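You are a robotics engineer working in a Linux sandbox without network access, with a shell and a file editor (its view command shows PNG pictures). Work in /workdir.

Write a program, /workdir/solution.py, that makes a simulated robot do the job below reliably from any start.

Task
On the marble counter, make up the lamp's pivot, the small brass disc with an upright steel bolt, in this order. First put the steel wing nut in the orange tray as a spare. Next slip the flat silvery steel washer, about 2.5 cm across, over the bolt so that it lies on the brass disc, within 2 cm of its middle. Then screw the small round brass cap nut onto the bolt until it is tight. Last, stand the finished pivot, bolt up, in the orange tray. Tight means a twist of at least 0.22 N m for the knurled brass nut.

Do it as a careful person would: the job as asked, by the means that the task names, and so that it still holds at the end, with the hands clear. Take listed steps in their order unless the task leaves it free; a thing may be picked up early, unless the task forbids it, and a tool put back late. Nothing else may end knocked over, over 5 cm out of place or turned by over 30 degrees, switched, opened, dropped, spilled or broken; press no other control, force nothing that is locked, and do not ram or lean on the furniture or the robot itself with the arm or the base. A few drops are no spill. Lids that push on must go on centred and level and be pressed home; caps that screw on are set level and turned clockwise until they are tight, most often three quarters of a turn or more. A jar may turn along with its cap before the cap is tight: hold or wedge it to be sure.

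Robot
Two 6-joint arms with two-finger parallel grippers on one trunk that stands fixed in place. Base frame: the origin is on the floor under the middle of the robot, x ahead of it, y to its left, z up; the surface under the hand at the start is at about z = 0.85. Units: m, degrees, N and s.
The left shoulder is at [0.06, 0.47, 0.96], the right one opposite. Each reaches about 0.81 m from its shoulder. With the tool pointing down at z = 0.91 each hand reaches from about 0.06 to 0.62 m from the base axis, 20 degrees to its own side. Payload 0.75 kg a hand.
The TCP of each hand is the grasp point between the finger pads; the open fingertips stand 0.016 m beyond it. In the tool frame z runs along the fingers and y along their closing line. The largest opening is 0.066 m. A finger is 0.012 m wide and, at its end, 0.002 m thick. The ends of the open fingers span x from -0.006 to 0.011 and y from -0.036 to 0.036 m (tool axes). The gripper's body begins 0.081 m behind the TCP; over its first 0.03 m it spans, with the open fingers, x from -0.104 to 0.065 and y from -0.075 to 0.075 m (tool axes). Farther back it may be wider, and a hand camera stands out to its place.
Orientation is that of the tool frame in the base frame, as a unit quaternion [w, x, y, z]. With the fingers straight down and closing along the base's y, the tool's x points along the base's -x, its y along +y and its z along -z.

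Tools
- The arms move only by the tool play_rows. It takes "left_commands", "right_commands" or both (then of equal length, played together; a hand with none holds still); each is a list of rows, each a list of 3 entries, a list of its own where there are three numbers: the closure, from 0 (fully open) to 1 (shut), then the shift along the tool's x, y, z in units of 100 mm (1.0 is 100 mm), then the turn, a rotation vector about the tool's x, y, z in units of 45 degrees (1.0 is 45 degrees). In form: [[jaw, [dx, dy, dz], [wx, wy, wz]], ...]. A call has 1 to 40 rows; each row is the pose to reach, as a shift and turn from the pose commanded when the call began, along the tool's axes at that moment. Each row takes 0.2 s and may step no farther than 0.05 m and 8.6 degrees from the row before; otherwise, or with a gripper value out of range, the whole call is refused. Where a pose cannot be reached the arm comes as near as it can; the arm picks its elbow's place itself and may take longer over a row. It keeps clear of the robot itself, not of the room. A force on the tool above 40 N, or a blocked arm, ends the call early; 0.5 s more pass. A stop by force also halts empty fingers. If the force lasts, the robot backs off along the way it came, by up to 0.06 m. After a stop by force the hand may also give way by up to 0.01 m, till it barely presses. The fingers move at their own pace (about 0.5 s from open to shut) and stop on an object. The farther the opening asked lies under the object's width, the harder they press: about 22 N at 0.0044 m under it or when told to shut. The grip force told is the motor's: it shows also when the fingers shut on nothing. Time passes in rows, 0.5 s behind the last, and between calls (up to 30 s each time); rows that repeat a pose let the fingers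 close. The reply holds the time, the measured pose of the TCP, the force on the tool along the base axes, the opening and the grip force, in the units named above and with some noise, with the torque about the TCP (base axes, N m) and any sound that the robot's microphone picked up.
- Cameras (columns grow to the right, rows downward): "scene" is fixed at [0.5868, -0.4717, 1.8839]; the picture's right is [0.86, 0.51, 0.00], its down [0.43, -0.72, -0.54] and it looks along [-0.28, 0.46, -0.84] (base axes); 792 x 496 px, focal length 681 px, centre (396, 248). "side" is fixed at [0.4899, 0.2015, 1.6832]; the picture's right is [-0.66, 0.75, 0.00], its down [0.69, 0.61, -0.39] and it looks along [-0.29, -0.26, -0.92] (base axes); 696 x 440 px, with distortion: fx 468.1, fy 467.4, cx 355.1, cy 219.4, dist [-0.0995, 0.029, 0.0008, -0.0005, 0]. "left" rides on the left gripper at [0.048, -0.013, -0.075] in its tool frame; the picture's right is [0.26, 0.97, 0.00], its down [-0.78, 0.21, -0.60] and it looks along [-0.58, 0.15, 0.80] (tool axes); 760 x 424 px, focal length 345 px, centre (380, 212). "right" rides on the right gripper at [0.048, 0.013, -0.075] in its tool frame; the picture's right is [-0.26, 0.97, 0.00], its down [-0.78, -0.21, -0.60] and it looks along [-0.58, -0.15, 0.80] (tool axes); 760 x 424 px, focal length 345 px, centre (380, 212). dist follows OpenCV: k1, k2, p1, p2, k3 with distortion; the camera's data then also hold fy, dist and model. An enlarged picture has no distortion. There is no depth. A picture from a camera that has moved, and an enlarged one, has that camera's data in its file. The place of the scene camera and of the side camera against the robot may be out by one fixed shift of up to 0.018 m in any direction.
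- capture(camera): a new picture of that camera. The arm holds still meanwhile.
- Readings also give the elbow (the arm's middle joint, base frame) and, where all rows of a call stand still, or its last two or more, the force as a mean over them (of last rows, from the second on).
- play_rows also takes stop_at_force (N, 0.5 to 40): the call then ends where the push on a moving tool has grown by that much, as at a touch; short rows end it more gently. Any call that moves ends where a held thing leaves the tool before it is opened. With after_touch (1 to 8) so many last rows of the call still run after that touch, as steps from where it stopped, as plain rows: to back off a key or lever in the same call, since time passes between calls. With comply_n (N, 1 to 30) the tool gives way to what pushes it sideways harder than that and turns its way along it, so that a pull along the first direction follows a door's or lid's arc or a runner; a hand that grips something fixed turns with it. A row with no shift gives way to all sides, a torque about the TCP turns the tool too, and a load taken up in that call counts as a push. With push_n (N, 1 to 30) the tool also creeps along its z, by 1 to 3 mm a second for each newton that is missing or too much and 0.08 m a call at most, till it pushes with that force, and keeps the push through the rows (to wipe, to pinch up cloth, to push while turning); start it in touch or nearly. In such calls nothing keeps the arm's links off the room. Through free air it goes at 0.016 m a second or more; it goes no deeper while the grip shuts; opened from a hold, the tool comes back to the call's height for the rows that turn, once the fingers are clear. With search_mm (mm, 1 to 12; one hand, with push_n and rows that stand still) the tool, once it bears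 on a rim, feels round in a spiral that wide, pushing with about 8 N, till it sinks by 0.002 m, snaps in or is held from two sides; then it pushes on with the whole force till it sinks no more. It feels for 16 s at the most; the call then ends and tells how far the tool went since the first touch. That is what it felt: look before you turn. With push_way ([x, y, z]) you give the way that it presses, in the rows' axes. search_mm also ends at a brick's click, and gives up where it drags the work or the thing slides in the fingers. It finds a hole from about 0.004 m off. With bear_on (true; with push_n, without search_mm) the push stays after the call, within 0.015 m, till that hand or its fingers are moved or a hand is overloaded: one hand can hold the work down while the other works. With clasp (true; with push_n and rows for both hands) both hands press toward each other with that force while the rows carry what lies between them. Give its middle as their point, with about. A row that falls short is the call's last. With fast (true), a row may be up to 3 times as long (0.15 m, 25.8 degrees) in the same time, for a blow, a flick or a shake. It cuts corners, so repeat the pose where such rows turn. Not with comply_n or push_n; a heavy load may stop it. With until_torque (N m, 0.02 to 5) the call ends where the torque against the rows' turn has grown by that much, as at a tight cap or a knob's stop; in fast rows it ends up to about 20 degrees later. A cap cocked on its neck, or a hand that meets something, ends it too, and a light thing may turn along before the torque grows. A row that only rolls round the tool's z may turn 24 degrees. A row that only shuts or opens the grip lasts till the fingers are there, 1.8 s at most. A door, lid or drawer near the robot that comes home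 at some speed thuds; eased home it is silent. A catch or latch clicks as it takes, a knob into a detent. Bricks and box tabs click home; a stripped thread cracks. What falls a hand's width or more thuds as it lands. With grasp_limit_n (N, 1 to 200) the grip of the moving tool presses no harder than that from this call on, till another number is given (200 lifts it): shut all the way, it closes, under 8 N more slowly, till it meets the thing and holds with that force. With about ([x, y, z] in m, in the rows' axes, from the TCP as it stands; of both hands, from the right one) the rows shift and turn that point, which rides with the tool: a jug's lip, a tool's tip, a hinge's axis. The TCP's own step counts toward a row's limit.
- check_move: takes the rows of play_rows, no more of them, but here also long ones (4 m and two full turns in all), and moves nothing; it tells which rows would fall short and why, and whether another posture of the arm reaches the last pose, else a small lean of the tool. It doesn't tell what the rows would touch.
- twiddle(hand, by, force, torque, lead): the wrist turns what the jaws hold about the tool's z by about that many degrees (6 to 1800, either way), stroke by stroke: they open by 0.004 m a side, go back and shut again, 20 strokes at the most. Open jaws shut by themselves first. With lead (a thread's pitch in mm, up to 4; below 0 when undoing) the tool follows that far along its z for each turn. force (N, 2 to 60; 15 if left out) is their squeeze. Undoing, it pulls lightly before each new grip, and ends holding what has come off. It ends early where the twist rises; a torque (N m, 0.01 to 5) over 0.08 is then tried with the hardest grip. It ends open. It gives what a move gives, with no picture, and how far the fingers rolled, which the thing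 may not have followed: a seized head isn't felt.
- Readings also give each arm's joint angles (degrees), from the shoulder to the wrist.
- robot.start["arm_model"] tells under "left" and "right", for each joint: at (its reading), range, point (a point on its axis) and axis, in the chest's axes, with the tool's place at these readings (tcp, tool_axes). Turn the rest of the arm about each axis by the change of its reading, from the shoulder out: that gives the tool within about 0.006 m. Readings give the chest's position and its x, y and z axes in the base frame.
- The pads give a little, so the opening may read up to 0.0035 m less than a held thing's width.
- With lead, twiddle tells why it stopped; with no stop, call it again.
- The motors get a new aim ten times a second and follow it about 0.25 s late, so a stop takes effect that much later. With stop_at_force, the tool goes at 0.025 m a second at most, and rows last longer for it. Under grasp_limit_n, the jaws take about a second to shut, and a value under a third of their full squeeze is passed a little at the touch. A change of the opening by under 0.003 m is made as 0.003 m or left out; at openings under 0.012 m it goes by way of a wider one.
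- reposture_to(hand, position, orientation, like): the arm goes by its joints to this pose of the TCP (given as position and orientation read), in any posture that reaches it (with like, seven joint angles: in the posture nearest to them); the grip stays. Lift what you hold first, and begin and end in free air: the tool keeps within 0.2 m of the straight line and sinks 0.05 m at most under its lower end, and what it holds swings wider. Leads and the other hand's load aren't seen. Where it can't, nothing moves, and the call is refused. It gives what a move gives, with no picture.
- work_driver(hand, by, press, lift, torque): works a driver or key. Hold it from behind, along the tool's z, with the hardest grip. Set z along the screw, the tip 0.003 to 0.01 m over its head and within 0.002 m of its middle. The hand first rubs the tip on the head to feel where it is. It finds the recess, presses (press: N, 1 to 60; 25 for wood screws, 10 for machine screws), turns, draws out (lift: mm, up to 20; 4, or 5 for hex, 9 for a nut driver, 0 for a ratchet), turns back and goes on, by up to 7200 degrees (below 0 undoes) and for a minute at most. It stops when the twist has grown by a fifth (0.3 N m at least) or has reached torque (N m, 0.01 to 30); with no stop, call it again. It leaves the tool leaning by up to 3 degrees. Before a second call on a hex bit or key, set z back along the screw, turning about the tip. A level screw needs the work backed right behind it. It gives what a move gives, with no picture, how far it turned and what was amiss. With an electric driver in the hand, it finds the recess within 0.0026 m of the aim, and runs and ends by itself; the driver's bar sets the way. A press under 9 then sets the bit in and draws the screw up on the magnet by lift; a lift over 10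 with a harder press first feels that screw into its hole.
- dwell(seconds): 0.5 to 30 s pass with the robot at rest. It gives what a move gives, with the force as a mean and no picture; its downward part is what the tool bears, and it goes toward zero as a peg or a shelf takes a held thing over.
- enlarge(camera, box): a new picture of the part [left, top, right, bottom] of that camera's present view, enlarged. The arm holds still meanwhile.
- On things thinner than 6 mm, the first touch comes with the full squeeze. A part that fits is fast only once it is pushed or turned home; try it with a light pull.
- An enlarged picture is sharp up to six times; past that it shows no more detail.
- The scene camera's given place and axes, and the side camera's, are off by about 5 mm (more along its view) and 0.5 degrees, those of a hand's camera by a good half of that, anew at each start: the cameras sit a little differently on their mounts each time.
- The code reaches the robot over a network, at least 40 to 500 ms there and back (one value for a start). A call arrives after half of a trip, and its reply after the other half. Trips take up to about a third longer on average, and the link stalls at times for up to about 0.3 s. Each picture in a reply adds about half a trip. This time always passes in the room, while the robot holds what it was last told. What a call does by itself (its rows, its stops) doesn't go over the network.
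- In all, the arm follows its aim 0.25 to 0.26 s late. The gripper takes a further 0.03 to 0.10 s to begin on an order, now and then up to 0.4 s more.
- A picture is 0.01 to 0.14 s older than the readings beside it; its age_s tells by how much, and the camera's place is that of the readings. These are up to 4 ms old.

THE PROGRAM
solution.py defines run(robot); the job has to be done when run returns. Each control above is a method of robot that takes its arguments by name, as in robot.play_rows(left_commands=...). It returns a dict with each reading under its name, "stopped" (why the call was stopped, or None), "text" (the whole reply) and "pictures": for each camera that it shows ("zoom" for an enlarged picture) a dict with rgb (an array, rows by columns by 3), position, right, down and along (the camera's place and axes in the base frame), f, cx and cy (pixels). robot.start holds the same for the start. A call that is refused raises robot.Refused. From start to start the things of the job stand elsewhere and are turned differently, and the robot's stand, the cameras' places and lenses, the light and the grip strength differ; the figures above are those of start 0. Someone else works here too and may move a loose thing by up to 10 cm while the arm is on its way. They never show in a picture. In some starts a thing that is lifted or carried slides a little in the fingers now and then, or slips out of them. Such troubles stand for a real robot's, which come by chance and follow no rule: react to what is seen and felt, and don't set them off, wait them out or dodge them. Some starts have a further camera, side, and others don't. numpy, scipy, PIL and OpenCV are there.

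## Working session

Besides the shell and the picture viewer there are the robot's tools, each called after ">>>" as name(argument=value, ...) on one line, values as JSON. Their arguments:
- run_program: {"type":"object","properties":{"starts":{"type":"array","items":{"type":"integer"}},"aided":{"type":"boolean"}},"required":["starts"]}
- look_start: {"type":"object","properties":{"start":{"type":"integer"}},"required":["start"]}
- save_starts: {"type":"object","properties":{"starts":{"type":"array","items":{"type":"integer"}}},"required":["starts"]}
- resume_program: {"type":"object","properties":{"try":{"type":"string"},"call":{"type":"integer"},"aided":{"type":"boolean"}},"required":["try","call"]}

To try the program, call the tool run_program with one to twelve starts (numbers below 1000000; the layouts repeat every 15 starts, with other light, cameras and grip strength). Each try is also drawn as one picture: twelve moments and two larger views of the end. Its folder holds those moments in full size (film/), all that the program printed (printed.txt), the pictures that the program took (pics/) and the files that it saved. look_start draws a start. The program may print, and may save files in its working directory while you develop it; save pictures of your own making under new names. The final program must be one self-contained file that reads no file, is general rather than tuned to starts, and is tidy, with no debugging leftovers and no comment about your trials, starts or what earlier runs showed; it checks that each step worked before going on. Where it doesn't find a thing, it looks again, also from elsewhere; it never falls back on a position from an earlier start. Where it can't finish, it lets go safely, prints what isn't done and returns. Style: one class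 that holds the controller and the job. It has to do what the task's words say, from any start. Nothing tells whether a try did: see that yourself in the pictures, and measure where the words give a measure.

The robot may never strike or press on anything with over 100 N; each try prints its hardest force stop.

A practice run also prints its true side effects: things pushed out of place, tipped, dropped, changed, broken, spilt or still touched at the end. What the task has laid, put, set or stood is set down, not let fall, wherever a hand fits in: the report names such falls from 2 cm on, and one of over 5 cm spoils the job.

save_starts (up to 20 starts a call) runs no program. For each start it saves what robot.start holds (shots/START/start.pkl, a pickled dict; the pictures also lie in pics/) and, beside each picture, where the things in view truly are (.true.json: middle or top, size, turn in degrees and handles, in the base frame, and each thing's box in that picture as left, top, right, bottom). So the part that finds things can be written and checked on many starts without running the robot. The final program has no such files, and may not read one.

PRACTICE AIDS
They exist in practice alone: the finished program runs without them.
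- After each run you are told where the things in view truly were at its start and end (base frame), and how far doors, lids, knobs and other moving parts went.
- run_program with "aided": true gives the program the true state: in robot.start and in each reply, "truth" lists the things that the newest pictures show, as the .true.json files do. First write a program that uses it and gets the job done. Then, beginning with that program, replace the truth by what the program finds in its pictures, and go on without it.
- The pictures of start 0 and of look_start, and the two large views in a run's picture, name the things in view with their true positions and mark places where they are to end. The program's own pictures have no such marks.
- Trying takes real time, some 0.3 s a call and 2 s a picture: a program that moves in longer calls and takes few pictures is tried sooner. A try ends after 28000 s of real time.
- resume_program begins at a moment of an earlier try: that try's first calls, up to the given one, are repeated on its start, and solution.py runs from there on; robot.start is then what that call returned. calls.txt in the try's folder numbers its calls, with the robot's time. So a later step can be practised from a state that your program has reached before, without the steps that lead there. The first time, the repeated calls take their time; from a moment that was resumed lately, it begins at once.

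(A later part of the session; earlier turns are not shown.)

```bash
cd /workdir && ls && cat mk.sh && cat src/10_geometry.py
```

```text
an1.py
an10.py
an2.py
an3.py
an4.py
an5.py
an6.py
an7.py
an8.py
an9.py
base_exp.py
cache.py
lay.py
mk.sh
mont.py
pics
replay.py
runs
shots
solution.py
src
start0
v
vis0.py
cat src/10_geometry.py src/20_things.py src/30_arm.py src/x_lib.py src/x_exp.py src/90_debug.py > solution.py
import itertools

import cv2
import numpy as np
from scipy.spatial.transform import Rotation

MM = 0.001
HANDS = ("left", "right")
JOINTS = [0, 1, 3, 4, 5, 6]             # the third reading belongs to no real joint
UP = np.array([0.0, 0.0, 1.0])
OPENING = 66 * MM
TIP = np.array([2.8, 0.0, 16.0]) * MM   # middle between the fingertips, tool frame
MAP_CORNER = np.array([0.12, -0.34])
MAP_SIZE = (1160, 1600)
MAP_STEP = 0.5 * MM


# ---------------------------------------------------------------- poses

def pose(rotation=np.eye(3), position=(0, 0, 0)):
    result = np.eye(4)
    result[:3, :3], result[:3, 3] = rotation, position
    return result


def turn(vector):
    """Rotation matrix of a rotation vector in degrees."""
    return Rotation.from_rotvec(np.asarray(vector, float), degrees=True).as_matrix()


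def turn_of(rotation):
    return Rotation.from_matrix(rotation).as_rotvec(degrees=True)


def carry(frame, points):
    return np.asarray(points) @ frame[:3, :3].T + frame[:3, 3]


def shifted(frame, shift):
    return pose(frame[:3, :3], frame[:3, 3] + shift)


def pointing(yaw, pitch=0.0, roll=0.0):
    """Tool axes: fingers down, leaning by pitch toward the heading yaw, camera behind them."""
    return turn([0, 0, yaw]) @ turn([0, -pitch, 0]) @ turn([roll, 0, 0]) @ np.diag([-1.0, 1.0, -1.0])


def tips_at(point, axes):
    """The TCP pose that puts the middle of the fingertips at a point."""
    return pose(axes, np.asarray(point) - axes @ TIP)


def path(start, goal, stride=0.03, swing=8.0):
    """Evenly spaced poses from start (left out) to goal."""
    shift = goal[:3, 3] - start[:3, 3]
    spin = turn_of(goal[:3, :3] @ start[:3, :3].T)
    count = int(max(np.linalg.norm(shift) / stride, np.linalg.norm(spin) / swing)) + 1
    return [pose(turn(spin * k / count) @ start[:3, :3], start[:3, 3] + shift * k / count)
            for k in range(1, count + 1)]


# ---------------------------------------------------------------- pictures
# A view is a dict: rgb, the camera matrix K and the camera's pose T in the counter frame.

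def camera_pose(picture):
    axes = np.array([picture["right"], picture["down"], picture["along"]]).T
    return pose(Rotation.from_matrix(axes).as_matrix(), picture["position"])


def view_of(picture, frame):
    matrix = np.array([[picture["f"], 0, picture["cx"] - 0.5],
                       [0, picture.get("fy", picture["f"]), picture["cy"] - 0.5],
                       [0, 0, 1]])
    rgb = np.ascontiguousarray(picture["rgb"])
    if picture.get("dist") is not None:
        rgb = cv2.undistort(rgb, matrix, np.asarray(picture["dist"], float))
    return {"rgb": rgb, "K": matrix, "T": frame}


def project(view, points):
    rays = (np.asarray(points) - view["T"][:3, 3]) @ view["T"][:3, :3] @ view["K"].T
    return rays[..., :2] / np.maximum(rays[..., 2:], 1e-6)


def on_plane(view, pixels, height=0.0):
    """Where the rays of the pixels meet a level plane."""
    rays = np.c_[pixels, np.ones(len(pixels))] @ np.linalg.inv(view["K"]).T @ view["T"][:3, :3].T
    return view["T"][:3, 3] + rays * (height - view["T"][2, 3]) / rays[:, 2:]


def from_above(view, image, corner, size, height=0.0):
    """An image of the view redrawn on a level grid: columns along x, rows along y."""
    grid = np.c_[np.eye(3)[:, :2] * MAP_STEP, np.r_[corner, height] - view["T"][:3, 3]]
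    warp = view["K"] @ view["T"][:3, :3].T @ grid
    flat = cv2.warpPerspective(image, warp, size, flags=cv2.INTER_LINEAR | cv2.WARP_INVERSE_MAP)
    depth = np.add.outer(warp[2, 1] * np.arange(size[1]), warp[2, 0] * np.arange(size[0])) + warp[2, 2]
    flat[depth <= 0] = 0
    return flat


def sample(image, pixels):
    pixels = np.clip(pixels, -9, 9999).astype(np.float32)
    return cv2.remap(image, pixels[..., 0], pixels[..., 1], cv2.INTER_LINEAR)


def blur(image, sigma):
    return cv2.GaussianBlur(image.astype(np.float32), (0, 0), sigma)


# ---------------------------------------------------------------- the marble's pattern

def pattern(view, corner, size):
    """The marble's fine pattern seen from above, evened out in contrast, and where it is valid."""
    rgb = blur(view["rgb"], 0.7)
    high, low = rgb.max(2), rgb.min(2)
    marble = (high > 0.35 * np.percentile(high, 95)) & (low > 0.55 * high) & (low < 250)
    marble = cv2.erode(marble.astype(np.float32), np.ones((5, 5)), borderValue=0)
    grey = from_above(view, np.log(0.4 * rgb[..., 1] + 0.6 * rgb[..., 2] + 5), corner, size)
    valid = (from_above(view, marble, corner, size) > 0.99).astype(np.float32)

    def mean(image, sigma):
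        return blur(image * valid, sigma) / (blur(valid, sigma) + 1e-4)

    detail = mean(grey, 1.2) - mean(grey, 6)
    return valid * detail / np.sqrt(mean(detail ** 2, 10) + 0.008 ** 2), valid


def consistent(first, second, tolerance):
    """The point pairs that one homography explains."""
    if len(first) >= 12:
        _, keep = cv2.findHomography(first, second, cv2.RANSAC, tolerance)
        if keep is not None and keep.sum() >= 12:
            return first[keep.ravel() > 0], second[keep.ravel() > 0]
    return np.zeros((0, 2)), np.zeros((0, 2))


def keypoints(detail, valid):
    image = np.clip(128 + 50 * cv2.pyrDown(detail), 0, 255).astype(np.uint8)
    points, features = cv2.SIFT_create(3000).detectAndCompute(image, (cv2.pyrDown(valid) > 0.99).astype(np.uint8))
    return 2 * np.array([point.pt for point in points]).reshape(-1, 2), features


def rough_matches(first, second):
    """Like places in two sets of keypoints, however these are turned or shifted."""
    pairs = np.zeros((0, 2), int)
    if min(len(first[0]), len(second[0])) > 12:
        found = cv2.BFMatcher().knnMatch(first[1], second[1], k=2)
        pairs = np.array([(a.queryIdx, a.trainIdx) for a, b in found if a.distance < 0.8 * b.distance], int)
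    a, b = first[0][pairs.reshape(-1, 2)[:, 0]], second[0][pairs.reshape(-1, 2)[:, 1]]
    near = np.linalg.norm(a - b, axis=1) < 0.15 / MAP_STEP
    return consistent(a[near], b[near], 3.0)


def fine_matches(first, second, reach, half=16, spacing=20):
    """Like places in two patterns that lie within reach (pixels) of each other."""
    shared = cv2.blur(first[1] * second[1], (2 * half + 1, 2 * half + 1))
    edge = half + reach
    pairs = []
    for y, x in np.argwhere(shared[edge:-edge:spacing, edge:-edge:spacing] > 0.75) * spacing + edge:
        likeness = cv2.matchTemplate(second[0][y - edge:y + edge + 1, x - edge:x + edge + 1],
                                     first[0][y - half:y + half + 1, x - half:x + half + 1], cv2.TM_CCOEFF_NORMED)
        _, peak, _, (i, j) = cv2.minMaxLoc(likeness)
        if 0.5 < peak < 0.9999 and 0 < min(i, j) and max(i, j) < 2 * reach:
            before, after = likeness[[j, j - 1], [i - 1, i]], likeness[[j, j + 1], [i + 1, i]]
            fine = (before - after) / (2 * (before + after - 2 * peak) - 1e-9)
            pairs.append((x, y, x + i - reach + fine[0], y + j - reach + fine[1]))
    pairs = np.array(pairs, float).reshape(-1, 4)
    return consistent(pairs[:, :2], pairs[:, 2:], 1.0)


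def plane_motion(view, pixels):
    """The pixels' places on the counter, their change with the camera's pose, and their coarseness."""
    places = on_plane(view, pixels)
    rays = places - view["T"][:3, 3]
    motion = np.concatenate([np.broadcast_to(np.eye(3), (len(rays), 3, 3)),
                             np.cross(np.eye(3), rays[:, None]).transpose(0, 2, 1) * np.pi / 180], axis=2)
    slide = motion[:, :2] - (rays[:, :2] / rays[:, 2:])[:, :, None] * motion[:, 2:]
    coarse = (rays ** 2).sum(1) / np.abs(rays[:, 2]) / view["K"][0, 0]
    return places[:, :2], slide, 0.08 * MM + 0.15 * coarse


def nudged(frame, step):
    return pose(turn(step[3:6]) @ frame[:3, :3], frame[:3, 3] + step[:3])


def robust_rows(slide, gap, noise):
    """Least-squares rows for gaps of a given noise, with outliers weighted down."""
    size = np.linalg.norm(gap, axis=1) / noise
    weight = 1 / noise / np.sqrt(1 + (size / max(1.0, 1.5 * np.median(size))) ** 2)
    return (slide * weight[:, None, None]).reshape(-1, slide.shape[2]), (gap * weight[:, None]).ravel()


def adjust(views, read, ties):
    """Move the cameras, from near their read poses, until tied pixels show the same places."""
    count = len(views)
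    trust = np.tile([1 / (6 * MM)] * 3 + [1 / 4.0] * 3, count)
    height = np.tile([0, 0, 1e6, 0, 0, 0], count)
    for _ in range(12):
        drift = np.concatenate([np.r_[view["T"][:3, 3] - frame[:3, 3], turn_of(view["T"][:3, :3] @ frame[:3, :3].T)]
                                for view, frame in zip(views, read)])
        normal = np.diag(trust ** 2) + np.outer(height, height)
        pull = normal @ drift
        for a, b, pixels_a, pixels_b in ties:
            place_a, slide_a, noise_a = plane_motion(views[a], pixels_a)
            place_b, slide_b, noise_b = plane_motion(views[b], pixels_b)
            rows, gap = robust_rows(np.concatenate([slide_a, -slide_b], axis=2), place_a - place_b,
                                    np.hypot(noise_a, noise_b))
            slots = np.r_[6 * a:6 * a + 6, 6 * b:6 * b + 6]
            normal[np.ix_(slots, slots)] += rows.T @ rows
            pull[slots] += rows.T @ gap
        for view, step in zip(views, np.linalg.solve(normal, -pull).reshape(-1, 6)):
            view["T"] = nudged(view["T"], step)


def grid_places(cells, corner):
    return np.c_[cells * MAP_STEP + corner, np.zeros(len(cells))]


def tie_together(views):
    """Find the true poses of overlapping views of the marble; return the views that are tied in."""
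    read = [view["T"] for view in views]
    ties = []
    for rough in (True, False):
        patterns = [pattern(view, MAP_CORNER, MAP_SIZE) for view in views]
        points = [keypoints(*each) for each in patterns] if rough else None
        ties = []
        for a, b in itertools.combinations(range(len(views)), 2):
            cells = rough_matches(points[a], points[b]) if rough else fine_matches(patterns[a], patterns[b], 6)
            if len(cells[0]):
                ties.append((a, b, project(views[a], grid_places(cells[0], MAP_CORNER)),
                             project(views[b], grid_places(cells[1], MAP_CORNER))))
        adjust(views, read, ties)
    return [view for k, view in enumerate(views) if any(k in tie[:2] for tie in ties)]


def mosaic(views):
    """One pattern of the whole counter; sharper views count for more."""
    total, weights = np.zeros((2,) + MAP_SIZE[::-1], np.float32)
    x, y = (MAP_CORNER[k] + MAP_STEP * np.arange(MAP_SIZE[k]) for k in (0, 1))
    for view in views:
        detail, valid = pattern(view, MAP_CORNER, MAP_SIZE)
        eye = view["T"][:3, 3]
        coarse = (np.add.outer((y - eye[1]) ** 2, (x - eye[0]) ** 2) + eye[2] ** 2) / eye[2] / view["K"][0, 0]
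        weight = valid / (0.5 + coarse / MM) ** 2
        total += weight * detail
        weights += weight
    return total / (weights + 1e-6), (weights > 0).astype(np.float32)


def locate_camera(view, marble):
    """Correct the view's pose by the map of the marble; tell whether that worked."""
    guess = view["T"]
    eye, ahead = guess[:3, 3], guess[:2, 2] / max(np.linalg.norm(guess[:2, 2]), 0.3)
    side = int(np.clip(2.2 * eye[2], 0.28, 0.45) / MAP_STEP)
    middle = (eye[:2] + ahead * max(0.6 * eye[2], 0.1) - MAP_CORNER) / MAP_STEP
    x, y = np.clip(middle - side / 2, 0, np.array(MAP_SIZE) - side).astype(int)
    corner = MAP_CORNER + MAP_STEP * np.array([x, y])
    known = [layer[y:y + side, x:x + side] for layer in marble]

    def improve(match):
        seen, mapped = match(pattern(view, corner, (side, side)))
        if not len(seen):
            return None
        pixels, targets = project(view, grid_places(seen, corner)), grid_places(mapped, corner)[:, :2]
        trust = np.diag([1 / (5 * MM)] * 3 + [1 / 2.0] * 3)
        for _ in range(6):
            places, slide, noise = plane_motion(view, pixels)
            rows, gap = robust_rows(slide, places - targets, noise)
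            drift = np.r_[view["T"][:3, 3] - eye, turn_of(view["T"][:3, :3] @ guess[:3, :3].T)]
            step = np.linalg.lstsq(np.vstack([rows, trust]), -np.r_[gap, trust @ drift], rcond=None)[0]
            view["T"] = nudged(view["T"], step)
        if np.median(np.linalg.norm(places - targets, axis=1) / noise) > 1.5:
            return None
        return np.median(np.linalg.norm(seen - mapped, axis=1))

    for match in (lambda seen: fine_matches(seen, known, 12),
                  lambda seen: rough_matches(keypoints(*seen), keypoints(*known))):
        moved = improve(match)
        if moved is not None and (moved < 1.5 or improve(lambda seen: fine_matches(seen, known, 4)) is not None):
            return True
        view["T"] = guess
    return False


# ---------------------------------------------------------------- the fingers

def mount_by_fingers(view, width):
    """The camera's true pose in the tool frame, from the dark fingertips; and how clear they were."""
    points, ahead = [], []
    for side in (-1, 1):
        corners = np.array([[10.5, 4.2, 6], [7.7, 1.4, 16], [7.7, 0, 16], [-2.1, 0, 16], [-9.1, 1.9, -4]]) * MM
        corners[:, 1] = side * (corners[:, 1] + width / 2)
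        for k in (0, 2, 3):
            edge = corners[k + 1] - corners[k]
            points += [corners[k] + edge * part for part in np.linspace(0.1, 0.9 if k == 2 else 0.5, 12)]
            ahead += [edge * 0.01 * side] * 12
    points = np.array(points)
    along = project(view, points + ahead) - project(view, points)
    outward = along[:, ::-1] * [-1, 1] / np.linalg.norm(along, axis=1)[:, None]
    light = np.minimum(view["rgb"].max(2) / np.percentile(view["rgb"].max(2), 80), 0.8)
    offset, clear = np.zeros(3), 0.0
    for step, count in ((0.9 * MM, 12), (0.3 * MM, 5), (0.08 * MM, 6)):
        gap = max(1.0, step * view["K"][0, 0] / 0.1)
        offsets = offset + step * np.array(list(itertools.product(range(-count, count + 1), repeat=3)))
        pixels = project(view, points - offsets[:, None])
        smooth = blur(light, gap * 0.6)
        scores = (sample(smooth, pixels + gap * outward) - sample(smooth, pixels - gap * outward)).mean(1)
        offset, clear = offsets[scores.argmax()], scores.max()
    return shifted(view["T"], offset), clear
```

```bash
cd /workdir && cat src/20_things.py
```

```text
# ---------------------------------------------------------------- the things
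# A shape is a list of convex solids, each given by points around the middle of the thing's foot.

def rings(*sections):
    """Points on circles around z, each given by radius and height in mm."""
    angles = np.linspace(0, 2 * np.pi, 60, endpoint=False)
    return np.vstack([np.c_[r * np.cos(angles), r * np.sin(angles), np.full(60, z)] for r, z in sections]) * MM


def rounded(length, width, radius, height):
    corner = rings((radius, height)) @ turn([0, 0, 3])
    return corner + np.sign(corner) * [length / 2 - radius, width / 2 - radius, 0] * MM


def wing(side):
    profile = [(7.2, 3.0), (5.3, 9.5), (14.0, 18.8), (16.8, 19.5), (18.5, 18.0), (18.8, 15.5), (16.3, 11.5)]
    return np.array([(side * x, y, z) for x, z in profile for y in (-1.2, 1.2)]) * MM


SHAPES = {
    "tray": [np.vstack([rounded(125.2, 85.2, 12, 20.2), rounded(120, 80, 10, 2)])],
    "pivot": [rings((33.4, 0.3), (33.5, 3.1))],
    "cap nut": [rings((13.8, 0), (13.8, 9.5), (11.4, 15.3), (6, 18.2), (1, 19))],
    "washer": [rings((11.85, 2.1)), rings((6.4, 2.1))],
    "wing nut": [rings((5.95, 8.5)), rings((3.55, 8.5)), wing(-1), wing(1)],
    "bolt end": [rings((3.0, 59.8))],
}
# Height and radii (mm) of the circles by which the round things are spotted.
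CIRCLES = {"pivot": (2.1, [33.5]), "cap nut": (8.5, [14.0]), "washer": (2.1, [11.9, 6.4]),
           "wing nut": (8.5, [5.95, 3.55])}
RADIUS = {"tray": 50 * MM, "pivot": 33.5 * MM, "cap nut": 14 * MM, "washer": 12 * MM, "wing nut": 19 * MM}
GOOD_FIT = {"tray": 0.55, "pivot": 0.55, "cap nut": 0.52, "washer": 0.58, "wing nut": 0.45}


def contour(view, solids, frame, count=60):
    """Points along the solids' outlines in the thing's own frame, and their normals in the picture."""
    points, normals = [], []
    for solid in solids:
        pixels = project(view, carry(frame, solid))
        loop = cv2.convexHull(pixels.astype(np.float32), returnPoints=False).ravel()
        loop = np.r_[loop, loop[0]]
        sides = np.diff(pixels[loop], axis=0)
        lengths = np.linalg.norm(sides, axis=1) + 1e-9
        run = np.r_[0, np.cumsum(lengths)]
        stops = (np.arange(count) + 0.5) / count * run[-1]
        points.append(np.array([np.interp(stops, run, axis) for axis in solid[loop].T]).T)
        normals.append((sides[:, ::-1] * [1, -1] / lengths[:, None])[np.searchsorted(run, stops) - 1])
    return np.vstack(points), np.vstack(normals)


def pixel_size(view, point):
    return max((point - view["T"][:3, 3]) @ view["T"][:3, 2], 0.01) / view["K"][0, 0]


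def unhidden(view):
    """Where the picture shows no dark finger or arm."""
    if "unhidden" not in view:
        light = blur(view["rgb"].max(2), 1.0)
        dark = cv2.morphologyEx((light < 0.33 * np.percentile(light, 95)).astype(np.uint8),
                                cv2.MORPH_OPEN, np.ones((3, 3), np.uint8))
        _, labels = cv2.connectedComponents(dark)
        at_border = np.r_[labels[0], labels[-1], labels[:, 0], labels[:, -1]]
        free = ~np.isin(labels, at_border[at_border > 0])
        view["unhidden"] = cv2.erode(free.astype(np.float32), np.ones((7, 7)), borderValue=0)
    return view["unhidden"]


def edges(image, sigma):
    """The colour structure tensor (xx, xy, yy), scaled so that a clear edge gives about one."""
    smooth = np.log(blur(image, sigma) + 30)
    dx, dy = (cv2.Sobel(smooth, cv2.CV_32F, *order, scale=sigma / 8) for order in ((1, 0), (0, 1)))
    tensor = np.dstack([np.einsum("ijk,ijk->ij", a, b) for a, b in ((dx, dx), (dx, dy), (dy, dy))])
    energy = tensor[..., 0] + tensor[..., 2]
    return tensor / (energy + 0.012 * np.sqrt(energy) + 0.008 ** 2)[..., None]


def edge_scores(view, solids, frame, trials, slack):
    """For each trial pose near a frame, how well edges follow the outline; and the part in view."""
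    points, normals = contour(view, solids, frame)
    seen = sample(unhidden(view), project(view, carry(frame, points))[None])[0] > 0.5
    if seen.mean() < 0.15:
        return np.zeros(len(trials)), 0.0
    sigma = float(np.clip(round(2 * slack / pixel_size(view, frame[:3, 3])) / 2, 0.8, 5))
    if ("edges", sigma) not in view:
        view["edges", sigma] = edges(view["rgb"], sigma) * unhidden(view)[..., None]
    moved = points[seen] @ trials[:, :3, :3].transpose(0, 2, 1) + trials[:, None, :3, 3]
    x, y = normals[seen].T
    across = np.c_[x * x - y * y, 4 * x * y, y * y - x * x]
    return np.einsum("tpk,pk->t", sample(view["edges", sigma], project(view, moved)), across) / len(seen), seen.mean()


def fit(views, solids, frame, spread, plane=np.eye(3)):
    """The pose within spread (x, y, z, turns about them) of a frame that best fits the views' edges.

    Also gives the fit's quality, from 0 to 1, and how much of the outline was in view."""
    spread = np.r_[spread, np.zeros(6 - len(spread))]
    free = np.flatnonzero(spread)
    count = {1: 20, 2: 12, 3: 6}.get(len(free), 2)
    lattice = np.array(list(itertools.product(np.linspace(-1, 1, 2 * count + 1), repeat=len(free))))
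    while True:
        steps = np.zeros((len(lattice), 6))
        steps[:, free] = lattice * spread[free]
        trials = np.tile(np.eye(4), (len(steps), 1, 1))
        trials[:, :3, :3] = turn(steps[:, 3:] @ plane.T) @ frame[:3, :3]
        trials[:, :3, 3] = frame[:3, 3] + steps[:, :3] @ plane.T
        pitch = spread[:3].max() / count
        results = [edge_scores(view, solids, frame, trials, max(0.5 * pitch, 0.12 * MM)) for view in views]
        scores, seen = (sum(each) for each in zip(*results))
        if not seen:
            return frame, 0.0, 0.0
        frame = trials[scores.argmax()]
        if pitch < 0.07 * MM:
            return frame, scores.max() / seen, seen
        spread = spread * min(0.55, 2.0 / count)


def tints(view):
    """Each pixel's brightness, green and blue, the latter against red, all relative to the marble's."""
    if "tints" not in view:
        rgb = blur(view["rgb"], 1.0) + 1
        values = np.dstack([rgb[..., 0], rgb[..., 1] / rgb[..., 0], rgb[..., 2] / rgb[..., 0]])
        some = values[::4, ::4].reshape(-1, 3)
        marble = some[(some[:, 0] > 0.5 * np.percentile(some[:, 0], 95)) & (some[:, 1] > 0.78) & (some[:, 2] > 0.6)]
        view["tints"] = values / (np.median(marble, axis=0) if len(marble) > 200 else np.float32([200, 0.93, 0.84]))
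    return view["tints"]


def looks_like(name, views, frame):
    """Whether the colours in and around a fitted outline suit that thing."""
    inside, around = [], []
    for view in views:
        outline = project(view, carry(frame, contour(view, [np.vstack(SHAPES[name])], frame)[0]))
        for scales, found in (((0.6, 0.8), inside), ((1.3, 1.5), around)):
            pixels = outline.mean(0) + np.multiply.outer(scales, outline - outline.mean(0))
            shown = sample(unhidden(view), pixels) > 0.5
            if shown.any():
                found.append(sample(tints(view), pixels)[shown])
    if not inside or not around:
        return False
    green, blue = np.percentile(np.vstack(inside), 35, axis=0)[1:]
    if name == "tray":
        return green < 0.78
    on_counter = np.median(np.vstack(around)[:, 0]) > 0.5
    return on_counter and (green > 0.72 and blue < 0.78) == (name in ("pivot", "cap nut"))


def footprint(view, height):
    """The map cells that a view covers well: their slices, first corner and size."""
    rows, columns = view["rgb"].shape[:2]
    places = on_plane(view, np.mgrid[0:columns:15j, 0:rows:15j].reshape(2, -1).T, height)
    cells = (places[(places - view["T"][:3, 3]) @ view["T"][:3, 2] > 0, :2] - MAP_CORNER) / MAP_STEP
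    low = np.clip(cells.min(0, initial=1e9), 0, np.array(MAP_SIZE) - 8).astype(int)
    high = np.clip(cells.max(0, initial=0), low + 8, MAP_SIZE).astype(int)
    return np.s_[low[1]:high[1], low[0]:high[0]], MAP_CORNER + low * MAP_STEP, tuple((high - low).tolist())


def tray_guesses(views):
    orange, shown = np.zeros((2,) + MAP_SIZE[::-1], np.float32)
    for view in views:
        cells, corner, size = footprint(view, 18 * MM)
        light, green, _ = np.moveaxis(tints(view), 2, 0)
        orange[cells] += from_above(view, unhidden(view) * ((green < 0.76) & (light > 0.5)), corner, size, 18 * MM)
        shown[cells] += from_above(view, unhidden(view), corner, size, 18 * MM)
    mask = cv2.morphologyEx((orange > 0.5 * shown + 0.1).astype(np.uint8), cv2.MORPH_OPEN, np.ones((5, 5), np.uint8))
    guesses = []
    for blob in cv2.findContours(mask, cv2.RETR_EXTERNAL, cv2.CHAIN_APPROX_SIMPLE)[0]:
        middle, sides, angle = cv2.minAreaRect(blob)
        if 0.05 < min(sides) * MAP_STEP < 0.11 and 0.09 < max(sides) * MAP_STEP < 0.16:
            guesses.append(pose(turn([0, 0, angle + 90 * (sides[0] < sides[1])]),
                                grid_places(np.array([middle]), MAP_CORNER)[0]))
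    return guesses


def round_guesses(name, views, allowed, count=4):
    """The places where edges best follow that thing's circles."""
    height, radii = CIRCLES[name]
    field = np.zeros(MAP_SIZE[::-1] + (3,), np.float32)
    for view in views:
        cells, corner, size = footprint(view, height * MM)
        xx, xy, yy = np.moveaxis(edges(from_above(view, view["rgb"], corner, size, height * MM), 0.9), 2, 0)
        shown = from_above(view, unhidden(view), corner, size, height * MM)
        field[cells] += np.dstack([(xx - yy) * shown, 2 * xy * shown, shown])
    reach = int(max(radii) * MM / MAP_STEP) + 4
    y, x = np.mgrid[-reach:reach + 1, -reach:reach + 1]
    band = sum(np.exp(-(np.hypot(x, y) - radius * MM / MAP_STEP) ** 2) for radius in radii)
    angle = 2 * np.arctan2(y, x)
    along, askew, shown = (cv2.filter2D(field[..., k].copy(), -1, band * factor / band.sum())
                           for k, factor in enumerate((np.cos(angle), np.sin(angle), 1)))
    score = (along + askew) / (shown + 0.5)
    peaks = np.argwhere((score == cv2.dilate(score, np.ones((25, 25)))) & (score > 0.08))
    places = grid_places(peaks[np.argsort(-score[tuple(peaks.T)]), ::-1], MAP_CORNER)
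    return [pose(position=place) for place in places if allowed(place)][:count]


def refit(name, views, frame, slack):
    """A thing's pose near a frame, on the same level; the fit's quality; how much was in view."""
    swing = {"tray": 1000, "wing nut": 4000}.get(name, 0) * slack
    return fit(views, SHAPES[name], frame, [slack, slack, 0, 0, 0, swing])


def spot(name, views, allowed):
    """The pose of a thing that stands on the counter at an allowed place, or None."""
    best, best_quality = None, GOOD_FIT[name]
    for guess in tray_guesses(views) if name == "tray" else round_guesses(name, views, allowed):
        if name == "wing nut":
            guess = max((guess @ pose(turn([0, 0, yaw])) for yaw in range(0, 180, 5)), key=lambda frame: sum(
                edge_scores(view, SHAPES[name], frame, frame[None], 0.5 * MM)[0][0] for view in views))
        frame, quality, seen = refit(name, views, guess, (12 if name == "tray" else 2.5) * MM)
        quality *= min(1.0, seen / 0.6)
        if quality > best_quality and allowed(frame[:3, 3]) and looks_like(name, views, frame):
            best, best_quality = frame, quality
    return best


def true_scale(views, things):
    """By how much the map has to grow for the tray and the disc to have their real sizes."""
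    def quality(scale):
        return sum(fit(views, [solid / scale for solid in SHAPES[name]], things[name], [0.8 * MM] * 2)[1]
                   for name in ("tray", "pivot") if things.get(name) is not None)

    scales = np.linspace(0.97, 1.03, 31)
    scores = np.array([quality(scale) for scale in scales])
    weights = np.exp((scores - scores.max()) / 0.02)
    return weights @ scales / weights.sum()
```

```bash
cd /workdir && cat src/30_arm.py src/x_lib.py src/x_exp.py src/90_debug.py
```

```text
class PivotJob:
    """Controls both arms and does the job. Poses are in the counter frame unless called read."""

    def __init__(self, robot):
        self.robot = robot
        self.state = robot.start
        self.aim = {hand: self.read(hand) for hand in HANDS}
        self.jaw = dict.fromkeys(HANDS, 0.0)
        self.error = {hand: pose(position=(0, 0, -0.85)) for hand in HANDS}
        self.read_mount, self.mount = {}, {}
        self.marble = None
        self.things = {}

    # ------------------------------------------------------------ the arms

    def call(self, tool, **arguments):
        reply = getattr(self.robot, tool)(**arguments)
        if "left_position" in reply:
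            self.state = reply
        return reply

    def read(self, hand):
        w, x, y, z = self.state[hand + "_orientation"]
        return pose(Rotation.from_quat([x, y, z, w]).as_matrix(), self.state[hand + "_position"])

    def corrected(self, hand, read):
        error = self.error[hand]
        return pose(error[:3, :3] @ read[:3, :3], read[:3, 3] + error[:3, 3])

    def as_read(self, hand, frame):
        error = self.error[hand]
        return pose(error[:3, :3].T @ frame[:3, :3], frame[:3, 3] - error[:3, 3])

    def where(self, hand):
        return self.corrected(hand, self.read(hand))

    def tips(self, hand):
        return carry(self.where(hand), TIP)

    def width(self, hand):
        return self.state[hand + "_width"]

    def play(self, hand, aims, **options):
        """Send read poses as rows; return the last reply."""
        for first in range(0, len(aims), 40):
            batch = aims[first:first + 40]
            steps = [np.linalg.inv(self.aim[hand]) @ aim for aim in batch]
            rows = [[self.jaw[hand], (step[:3, 3] * 10).tolist(), (turn_of(step[:3, :3]) / 45).tolist()]
                    for step in steps]
            reply = self.call("play_rows", **{hand + "_commands": rows}, **options)
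            self.aim[hand] = batch[-1]
            if reply["stopped"] or "out of reach" in reply["text"]:
                self.aim[hand] = self.read(hand)
                break
        return reply

    def glide(self, hand, goal, stride=0.03):
        """Go straight to about a pose; the soft joints leave the tool some millimetres off."""
        for _ in range(3):
            aims = path(self.aim[hand], self.as_read(hand, goal), stride)
            if not self.play(hand, aims + aims[-1:] * 2)["stopped"]:
                return True
            stride /= 2
        return False

    def nudge(self, hand, shift, spin=(0, 0, 0), stride=0.01):
        """Move the aim on from where it is, so that the joints' lag is kept."""
        aims = path(self.aim[hand], nudged(self.aim[hand], np.r_[shift, spin]), stride)
        return self.play(hand, aims + aims[-1:])

    def miss(self, hand, goal):
        """The shift of the fingertips and the turn that are still lacking."""
        now = self.where(hand)
        return carry(goal, TIP) - carry(now, TIP), turn_of(goal[:3, :3] @ now[:3, :3].T)

    def settle(self, hand, goal, across=0.6 * MM, height=2 * MM, tries=10):
        """Work the tool onto a pose against the joints' friction; tell whether it got there."""
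        for attempt in range(tries + 1):
            shift, spin = self.miss(hand, goal)
            if np.linalg.norm(shift[:2]) < across and abs(shift[2]) < height and np.linalg.norm(spin) < 0.8:
                return True
            if attempt < tries:
                self.nudge(hand, shift - np.clip(0.3 * shift, -2 * MM, 2 * MM), spin - np.clip(0.5 * spin, -0.4, 0.4))
        return False

    def set_opening(self, hand, opening):
        self.jaw[hand] = float(np.clip(1 - opening / OPENING, 0, 1))
        self.play(hand, [self.aim[hand]] * 2)

    # ------------------------------------------------------------ looking

    def hand_view(self, hand, picture):
        read = camera_pose(picture) @ np.linalg.inv(self.read_mount[hand])
        return dict(view_of(picture, self.corrected(hand, read) @ self.mount[hand]), hand=hand, read=read)

    def learn_error(self, view):
        """Take the gap between a located view and its readings as that hand's present error."""
        hand, read = view["hand"], view["read"]
        true = view["T"] @ np.linalg.inv(self.mount[hand])
        self.error[hand] = pose(true[:3, :3] @ read[:3, :3].T, true[:3, 3] - read[:3, 3])

    def capture(self, hand):
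        self.call("dwell", seconds=0.5)
        picture = self.call("capture", camera=hand)["pictures"][hand]
        self.read_mount[hand] = np.linalg.inv(self.read(hand)) @ camera_pose(picture)
        return self.hand_view(hand, picture)

    def enlarge(self, camera, middle, zoom):
        rows, columns = self.robot.start["pictures"][camera]["rgb"].shape[:2]
        half = np.array([columns, rows]) / 2 / zoom
        middle = np.clip(middle, half, [columns, rows] - half)
        box = [int(round(value)) for value in np.r_[middle - half, middle + half]]
        return self.call("enlarge", camera=camera, box=box)["pictures"]["zoom"]

    def look(self, hand):
        """A picture from a hand, which also tells where that hand truly is."""
        view = self.capture(hand)
        view["located"] = locate_camera(view, self.marble)
        if view["located"]:
            self.learn_error(view)
        return view

    def close_up(self, view, point, span):
        """An enlarged view of what lies within span around a point of a hand's present view."""
        depth = (point - view["T"][:3, 3]) @ view["T"][:3, 2]
        zoom = np.clip(view["rgb"].shape[0] * depth / (view["K"][0, 0] * span), 1.2, 6)
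        return self.hand_view(view["hand"], self.enlarge(view["hand"], project(view, point), zoom))

    def find_mount(self, hand):
        """Measure how the camera sits against the fingertips; tell how clearly they showed."""
        wide = self.robot.start["pictures"][hand]
        picture = self.enlarge(hand, [wide["cx"], wide["cy"] - 0.16 * wide["f"]], 2.0)
        read_mount = np.linalg.inv(self.read(hand)) @ camera_pose(picture)
        mount, clear = mount_by_fingers(view_of(picture, read_mount), self.width(hand))
        return clear, read_mount, mount

    def survey(self):
        """Photograph the counter from both hands, map the marble and return the located views."""
        stations = [("right", 0.29, -0.16, 0), ("left", 0.29, 0.03, -15), ("left", 0.29, 0.12, -5),
                    ("left", 0.29, 0.22, 0), ("right", 0.29, -0.04, 15)]
        shots, mounts = [], {hand: [] for hand in HANDS}
        for hand, x, y, yaw in stations:
            self.glide(hand, pose(pointing(yaw, -8), (x, y, 0.18)))
            mounts[hand].append(self.find_mount(hand))
            wide = self.call("capture", camera=hand)["pictures"][hand]
            tiles = [self.enlarge(hand, [wide["cx"], wide["cy"] * row], 2.0) for row in (0.5, 1.3)]
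            shots.append((hand, wide, tiles))
        for hand in HANDS:
            _, self.read_mount[hand], self.mount[hand] = max(mounts[hand], key=lambda each: each[0])
        wides = tie_together([dict(self.hand_view(hand, wide), tiles=tiles) for hand, wide, tiles in shots])
        self.marble = mosaic(wides)
        views = []
        for wide in wides:
            self.learn_error(wide)
            views += [self.hand_view(wide["hand"], tile) for tile in wide["tiles"]]
        views = [view for view in views if locate_camera(view, self.marble)]
        for name in RADIUS:
            self.things[name] = spot(name, views, lambda place: self.vacant(place, name))
        scale = true_scale(views, self.things)
        middle = np.array([0.33, 0.05, 0.0])
        for frame in [view["T"] for view in wides + views] + [f for f in self.things.values() if f is not None]:
            frame[:3, 3] = middle + scale * (frame[:3, 3] - middle)
        self.marble = mosaic(wides + views)
        for wide in wides:
            self.learn_error(wide)
        return wides + views

    def vacant(self, place, name):
        """Whether no other known thing stands at that place."""
        return all(np.linalg.norm((place - frame[:3, 3])[:2]) > RADIUS[other]
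                   for other, frame in self.things.items() if other != name and frame is not None)

def snap(j, P, cam='scene', k=6):
    pic = j.robot.start['pictures'][cam]
    v = view_of(pic, camera_pose(pic)); j.enlarge(cam, project(v, np.array(P) + [0, 0, .85]), k)
def st(j, h, tag):
    s = j.state; T = j.where(h)
    print('%d %-10s' % (len(_LOG) - 1, tag), 'tips', (j.tips(h) * 1000).round(1), 'z-axis', np.degrees(T[:2, 2]).round(1), 'lag', ((j.aim[h] - j.read(h))[:3, 3] * 1000).round(1), 'F', s[h + '_wrist_force'], 'M', s[h + '_wrist_torque'], 'w', s[h + '_width'], s[h + '_grip_force'], 'j6', s[h + '_joint angles'][6])
def see(j, h, name, slack=.003):
    v = j.look(h); F = j.things[name]
    c = j.close_up(v, F[:3, 3] + [0, 0, .005], RADIUS[name] * 2 + .03)
    G, q, seen = refit(name, [c], F, slack); print('   see', name, v['located'], (G - F)[:2, 3] * 1000, round(q, 2), round(seen, 2), 'err', (j.error[h][:3, 3] + [0, 0, .85]) * 1000, turn_of(j.error[h][:3, :3]))
    if q > 0.4: j.things[name] = G
    return c
def descend(j, h, P, R, zs, name=None):
    for z in zs:
        if name: P = j.things[name][:3, 3]
        j.settle(h, tips_at([P[0], P[1], z], R), tries=6); st(j, h, 'z%d' % (z * 1000))
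def pick(j, h, name, R, z, opening):
    j.jaw[h] = 1 - opening / OPENING
    j.glide(h, tips_at(j.things[name][:3, 3] + [0, 0, .09], R)); see(j, h, name)
    j.glide(h, tips_at(j.things[name][:3, 3] + [0, 0, .035], R)); see(j, h, name)
    descend(j, h, None, R, [.02, max(z, .005)], name); see(j, h, name)
    if z <= 0:
        for i in range(5):
            d, _ = j.miss(h, tips_at(j.things[name][:3, 3], R)); j.nudge(h, [d[0] * .5, d[1] * .5, -.0025]); st(j, h, 'touch')
        see(j, h, name); st(j, h, 'touched')
    snap(j, j.tips(h))
    j.set_opening(h, 0); st(j, h, 'closed'); see(j, h, name); st(j, h, 'closed')
    return np.linalg.inv(j.where(h)) @ j.things[name]

def run(robot):
    j = PivotJob(robot); j.survey(); h = 'left'
    j.glide('right', tips_at([0.3, -0.25, 0.18], pointing(0)))
    R = pointing(-45)
    hold = pick(j, h, 'washer', R, 0, .04); print('hold', hold[:3, 3] * 1000)
    j.glide(h, shifted(j.where(h), [0, 0, .09])); st(j, h, 'up'); print(truth(j, 'washer'))
    j.glide(h, tips_at(j.things['pivot'][:3, 3] + [0, 0, .085], R)); see(j, h, 'pivot')
    for z in (.072, .064):
        v = j.look(h); W = j.where(h) @ hold; c = j.close_up(v, W[:3, 3], .05)
        G, q, s = fit([c], SHAPES['washer'], W, [.001, .0005, .001, 3, 6], W[:3, :3] @ hold[:3, :3].T); hold = np.linalg.inv(c['T'] @ np.linalg.inv(j.mount[h])) @ G
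        print('held', hold[:3, 3] * 1000, np.degrees(G[:2, 2]), q, s, truth(j, 'washer'))
        B, q, s = fit([c], SHAPES['bolt end'], j.things['pivot'], [.002, .002]); print('bolt', (B - j.things['pivot'])[:2, 3] * 1000, q, s)
        P = j.things['pivot'][:3, 3] - R @ (hold[:3, 3] - TIP)
        descend(j, h, P, R, [z])
    v = j.look(h); j.close_up(v, j.tips(h), .05); print('goal', P * 1000)
    for i in range(14):
        d, _ = j.miss(h, tips_at(P, R)); j.nudge(h, [d[0] * .6, d[1] * .6, -.004]); st(j, h, 'thread')
        if i in (3, 13): snap(j, j.tips(h)); print(truth(j, 'washer'), truth(j, 'pivot'))
    j.set_opening(h, .036); j.glide(h, shifted(j.where(h), [0, 0, .09])); see(j, h, 'pivot'); print(truth(j, 'washer'), truth(j, 'pivot')); snap(j, P)
    R = pointing(30)
    hold = pick(j, h, 'cap nut', R, .003, .045); print('hold', hold[:3, 3] * 1000)
    j.glide(h, shifted(j.where(h), [0, 0, .09])); st(j, h, 'up'); print(truth(j, 'knurled'))
    j.glide(h, tips_at(j.things['pivot'][:3, 3] + [0, 0, .095], R)); see(j, h, 'pivot')
    P = j.things['pivot'][:3, 3] - R @ (hold[:3, 3] - TIP); print('goal', P * 1000)
    descend(j, h, P, R, [.075]); j.look(h); descend(j, h, P, R, [.067]); snap(j, j.tips(h))
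    for i in range(7):
        d, _ = j.miss(h, tips_at(P, R)); j.nudge(h, [d[0] * .6, d[1] * .6, -.0025]); st(j, h, 'seat'); print(truth(j, 'knurled'))
    snap(j, j.tips(h))
    for i in range(14):
        A = j.aim[h]; c = np.r_[hold[:2, 3], 0]
        rot = lambda a: pose(position=c) @ pose(turn([0, 0, a])) @ pose(position=-c)
        j.play(h, [A @ rot(a) for a in (5, 10, 15, 15)]); st(j, h, 'turn'); print(truth(j, 'knurled'), truth(j, 'pivot'))
    snap(j, j.tips(h)); j.look(h)
    o = j.call('twiddle', hand=h, by=720, force=20, torque=0.3, lead=1.5); st(j, h, 'twid'); print(truth(j, 'knurled'), truth(j, 'pivot'))
    j.aim[h] = j.read(h)
    j.set_opening(h, .045); j.glide(h, shifted(j.where(h), [0, 0, .09])); snap(j, P + [0, 0, .03])


import pickle, time as _time, traceback
np.set_printoptions(precision=2, suppress=True, linewidth=220)
_LOG = []
def _strip(o):
    return dict(o, pictures={c: {k: v for k, v in p.items() if k != 'rgb'} for c, p in o['pictures'].items()})
_call = PivotJob.call
def _logged(self, tool, **k):
    if not _LOG: _LOG.append(('start', {}, _strip(self.robot.start)))
    o = _call(self, tool, **k); _LOG.append((tool, k, _strip(o)))
    extra = [l for l in o['text'].split('\n') if not l.startswith(('clock', 'left_', 'right_', 'chest', 'left joints', 'right joints', 'taken', 'stops so far')) and 'times; it has' not in l]
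    if extra: print('   [%d %s]' % (len(_LOG) - 1, tool), ' | '.join(extra)[:400])
    return o
PivotJob.call = _logged
def truth(job, name):
    for t in job.state.get('truth', []):
        if name in t['name'] and 'centre' in t: return {k: v for k, v in t.items() if k not in ('name', 'size', 'box')}
_run = run
def run(robot):
    import io, contextlib
    buf = io.StringIO(); t0 = _time.time()
    with contextlib.redirect_stdout(buf):
        try: _run(robot)
        except Exception: print(traceback.format_exc())
    open('out.txt', 'w').write(buf.getvalue() + 'real time %.0f\n' % (_time.time() - t0))
    pickle.dump(_LOG, open('log.pkl', 'wb'))
```

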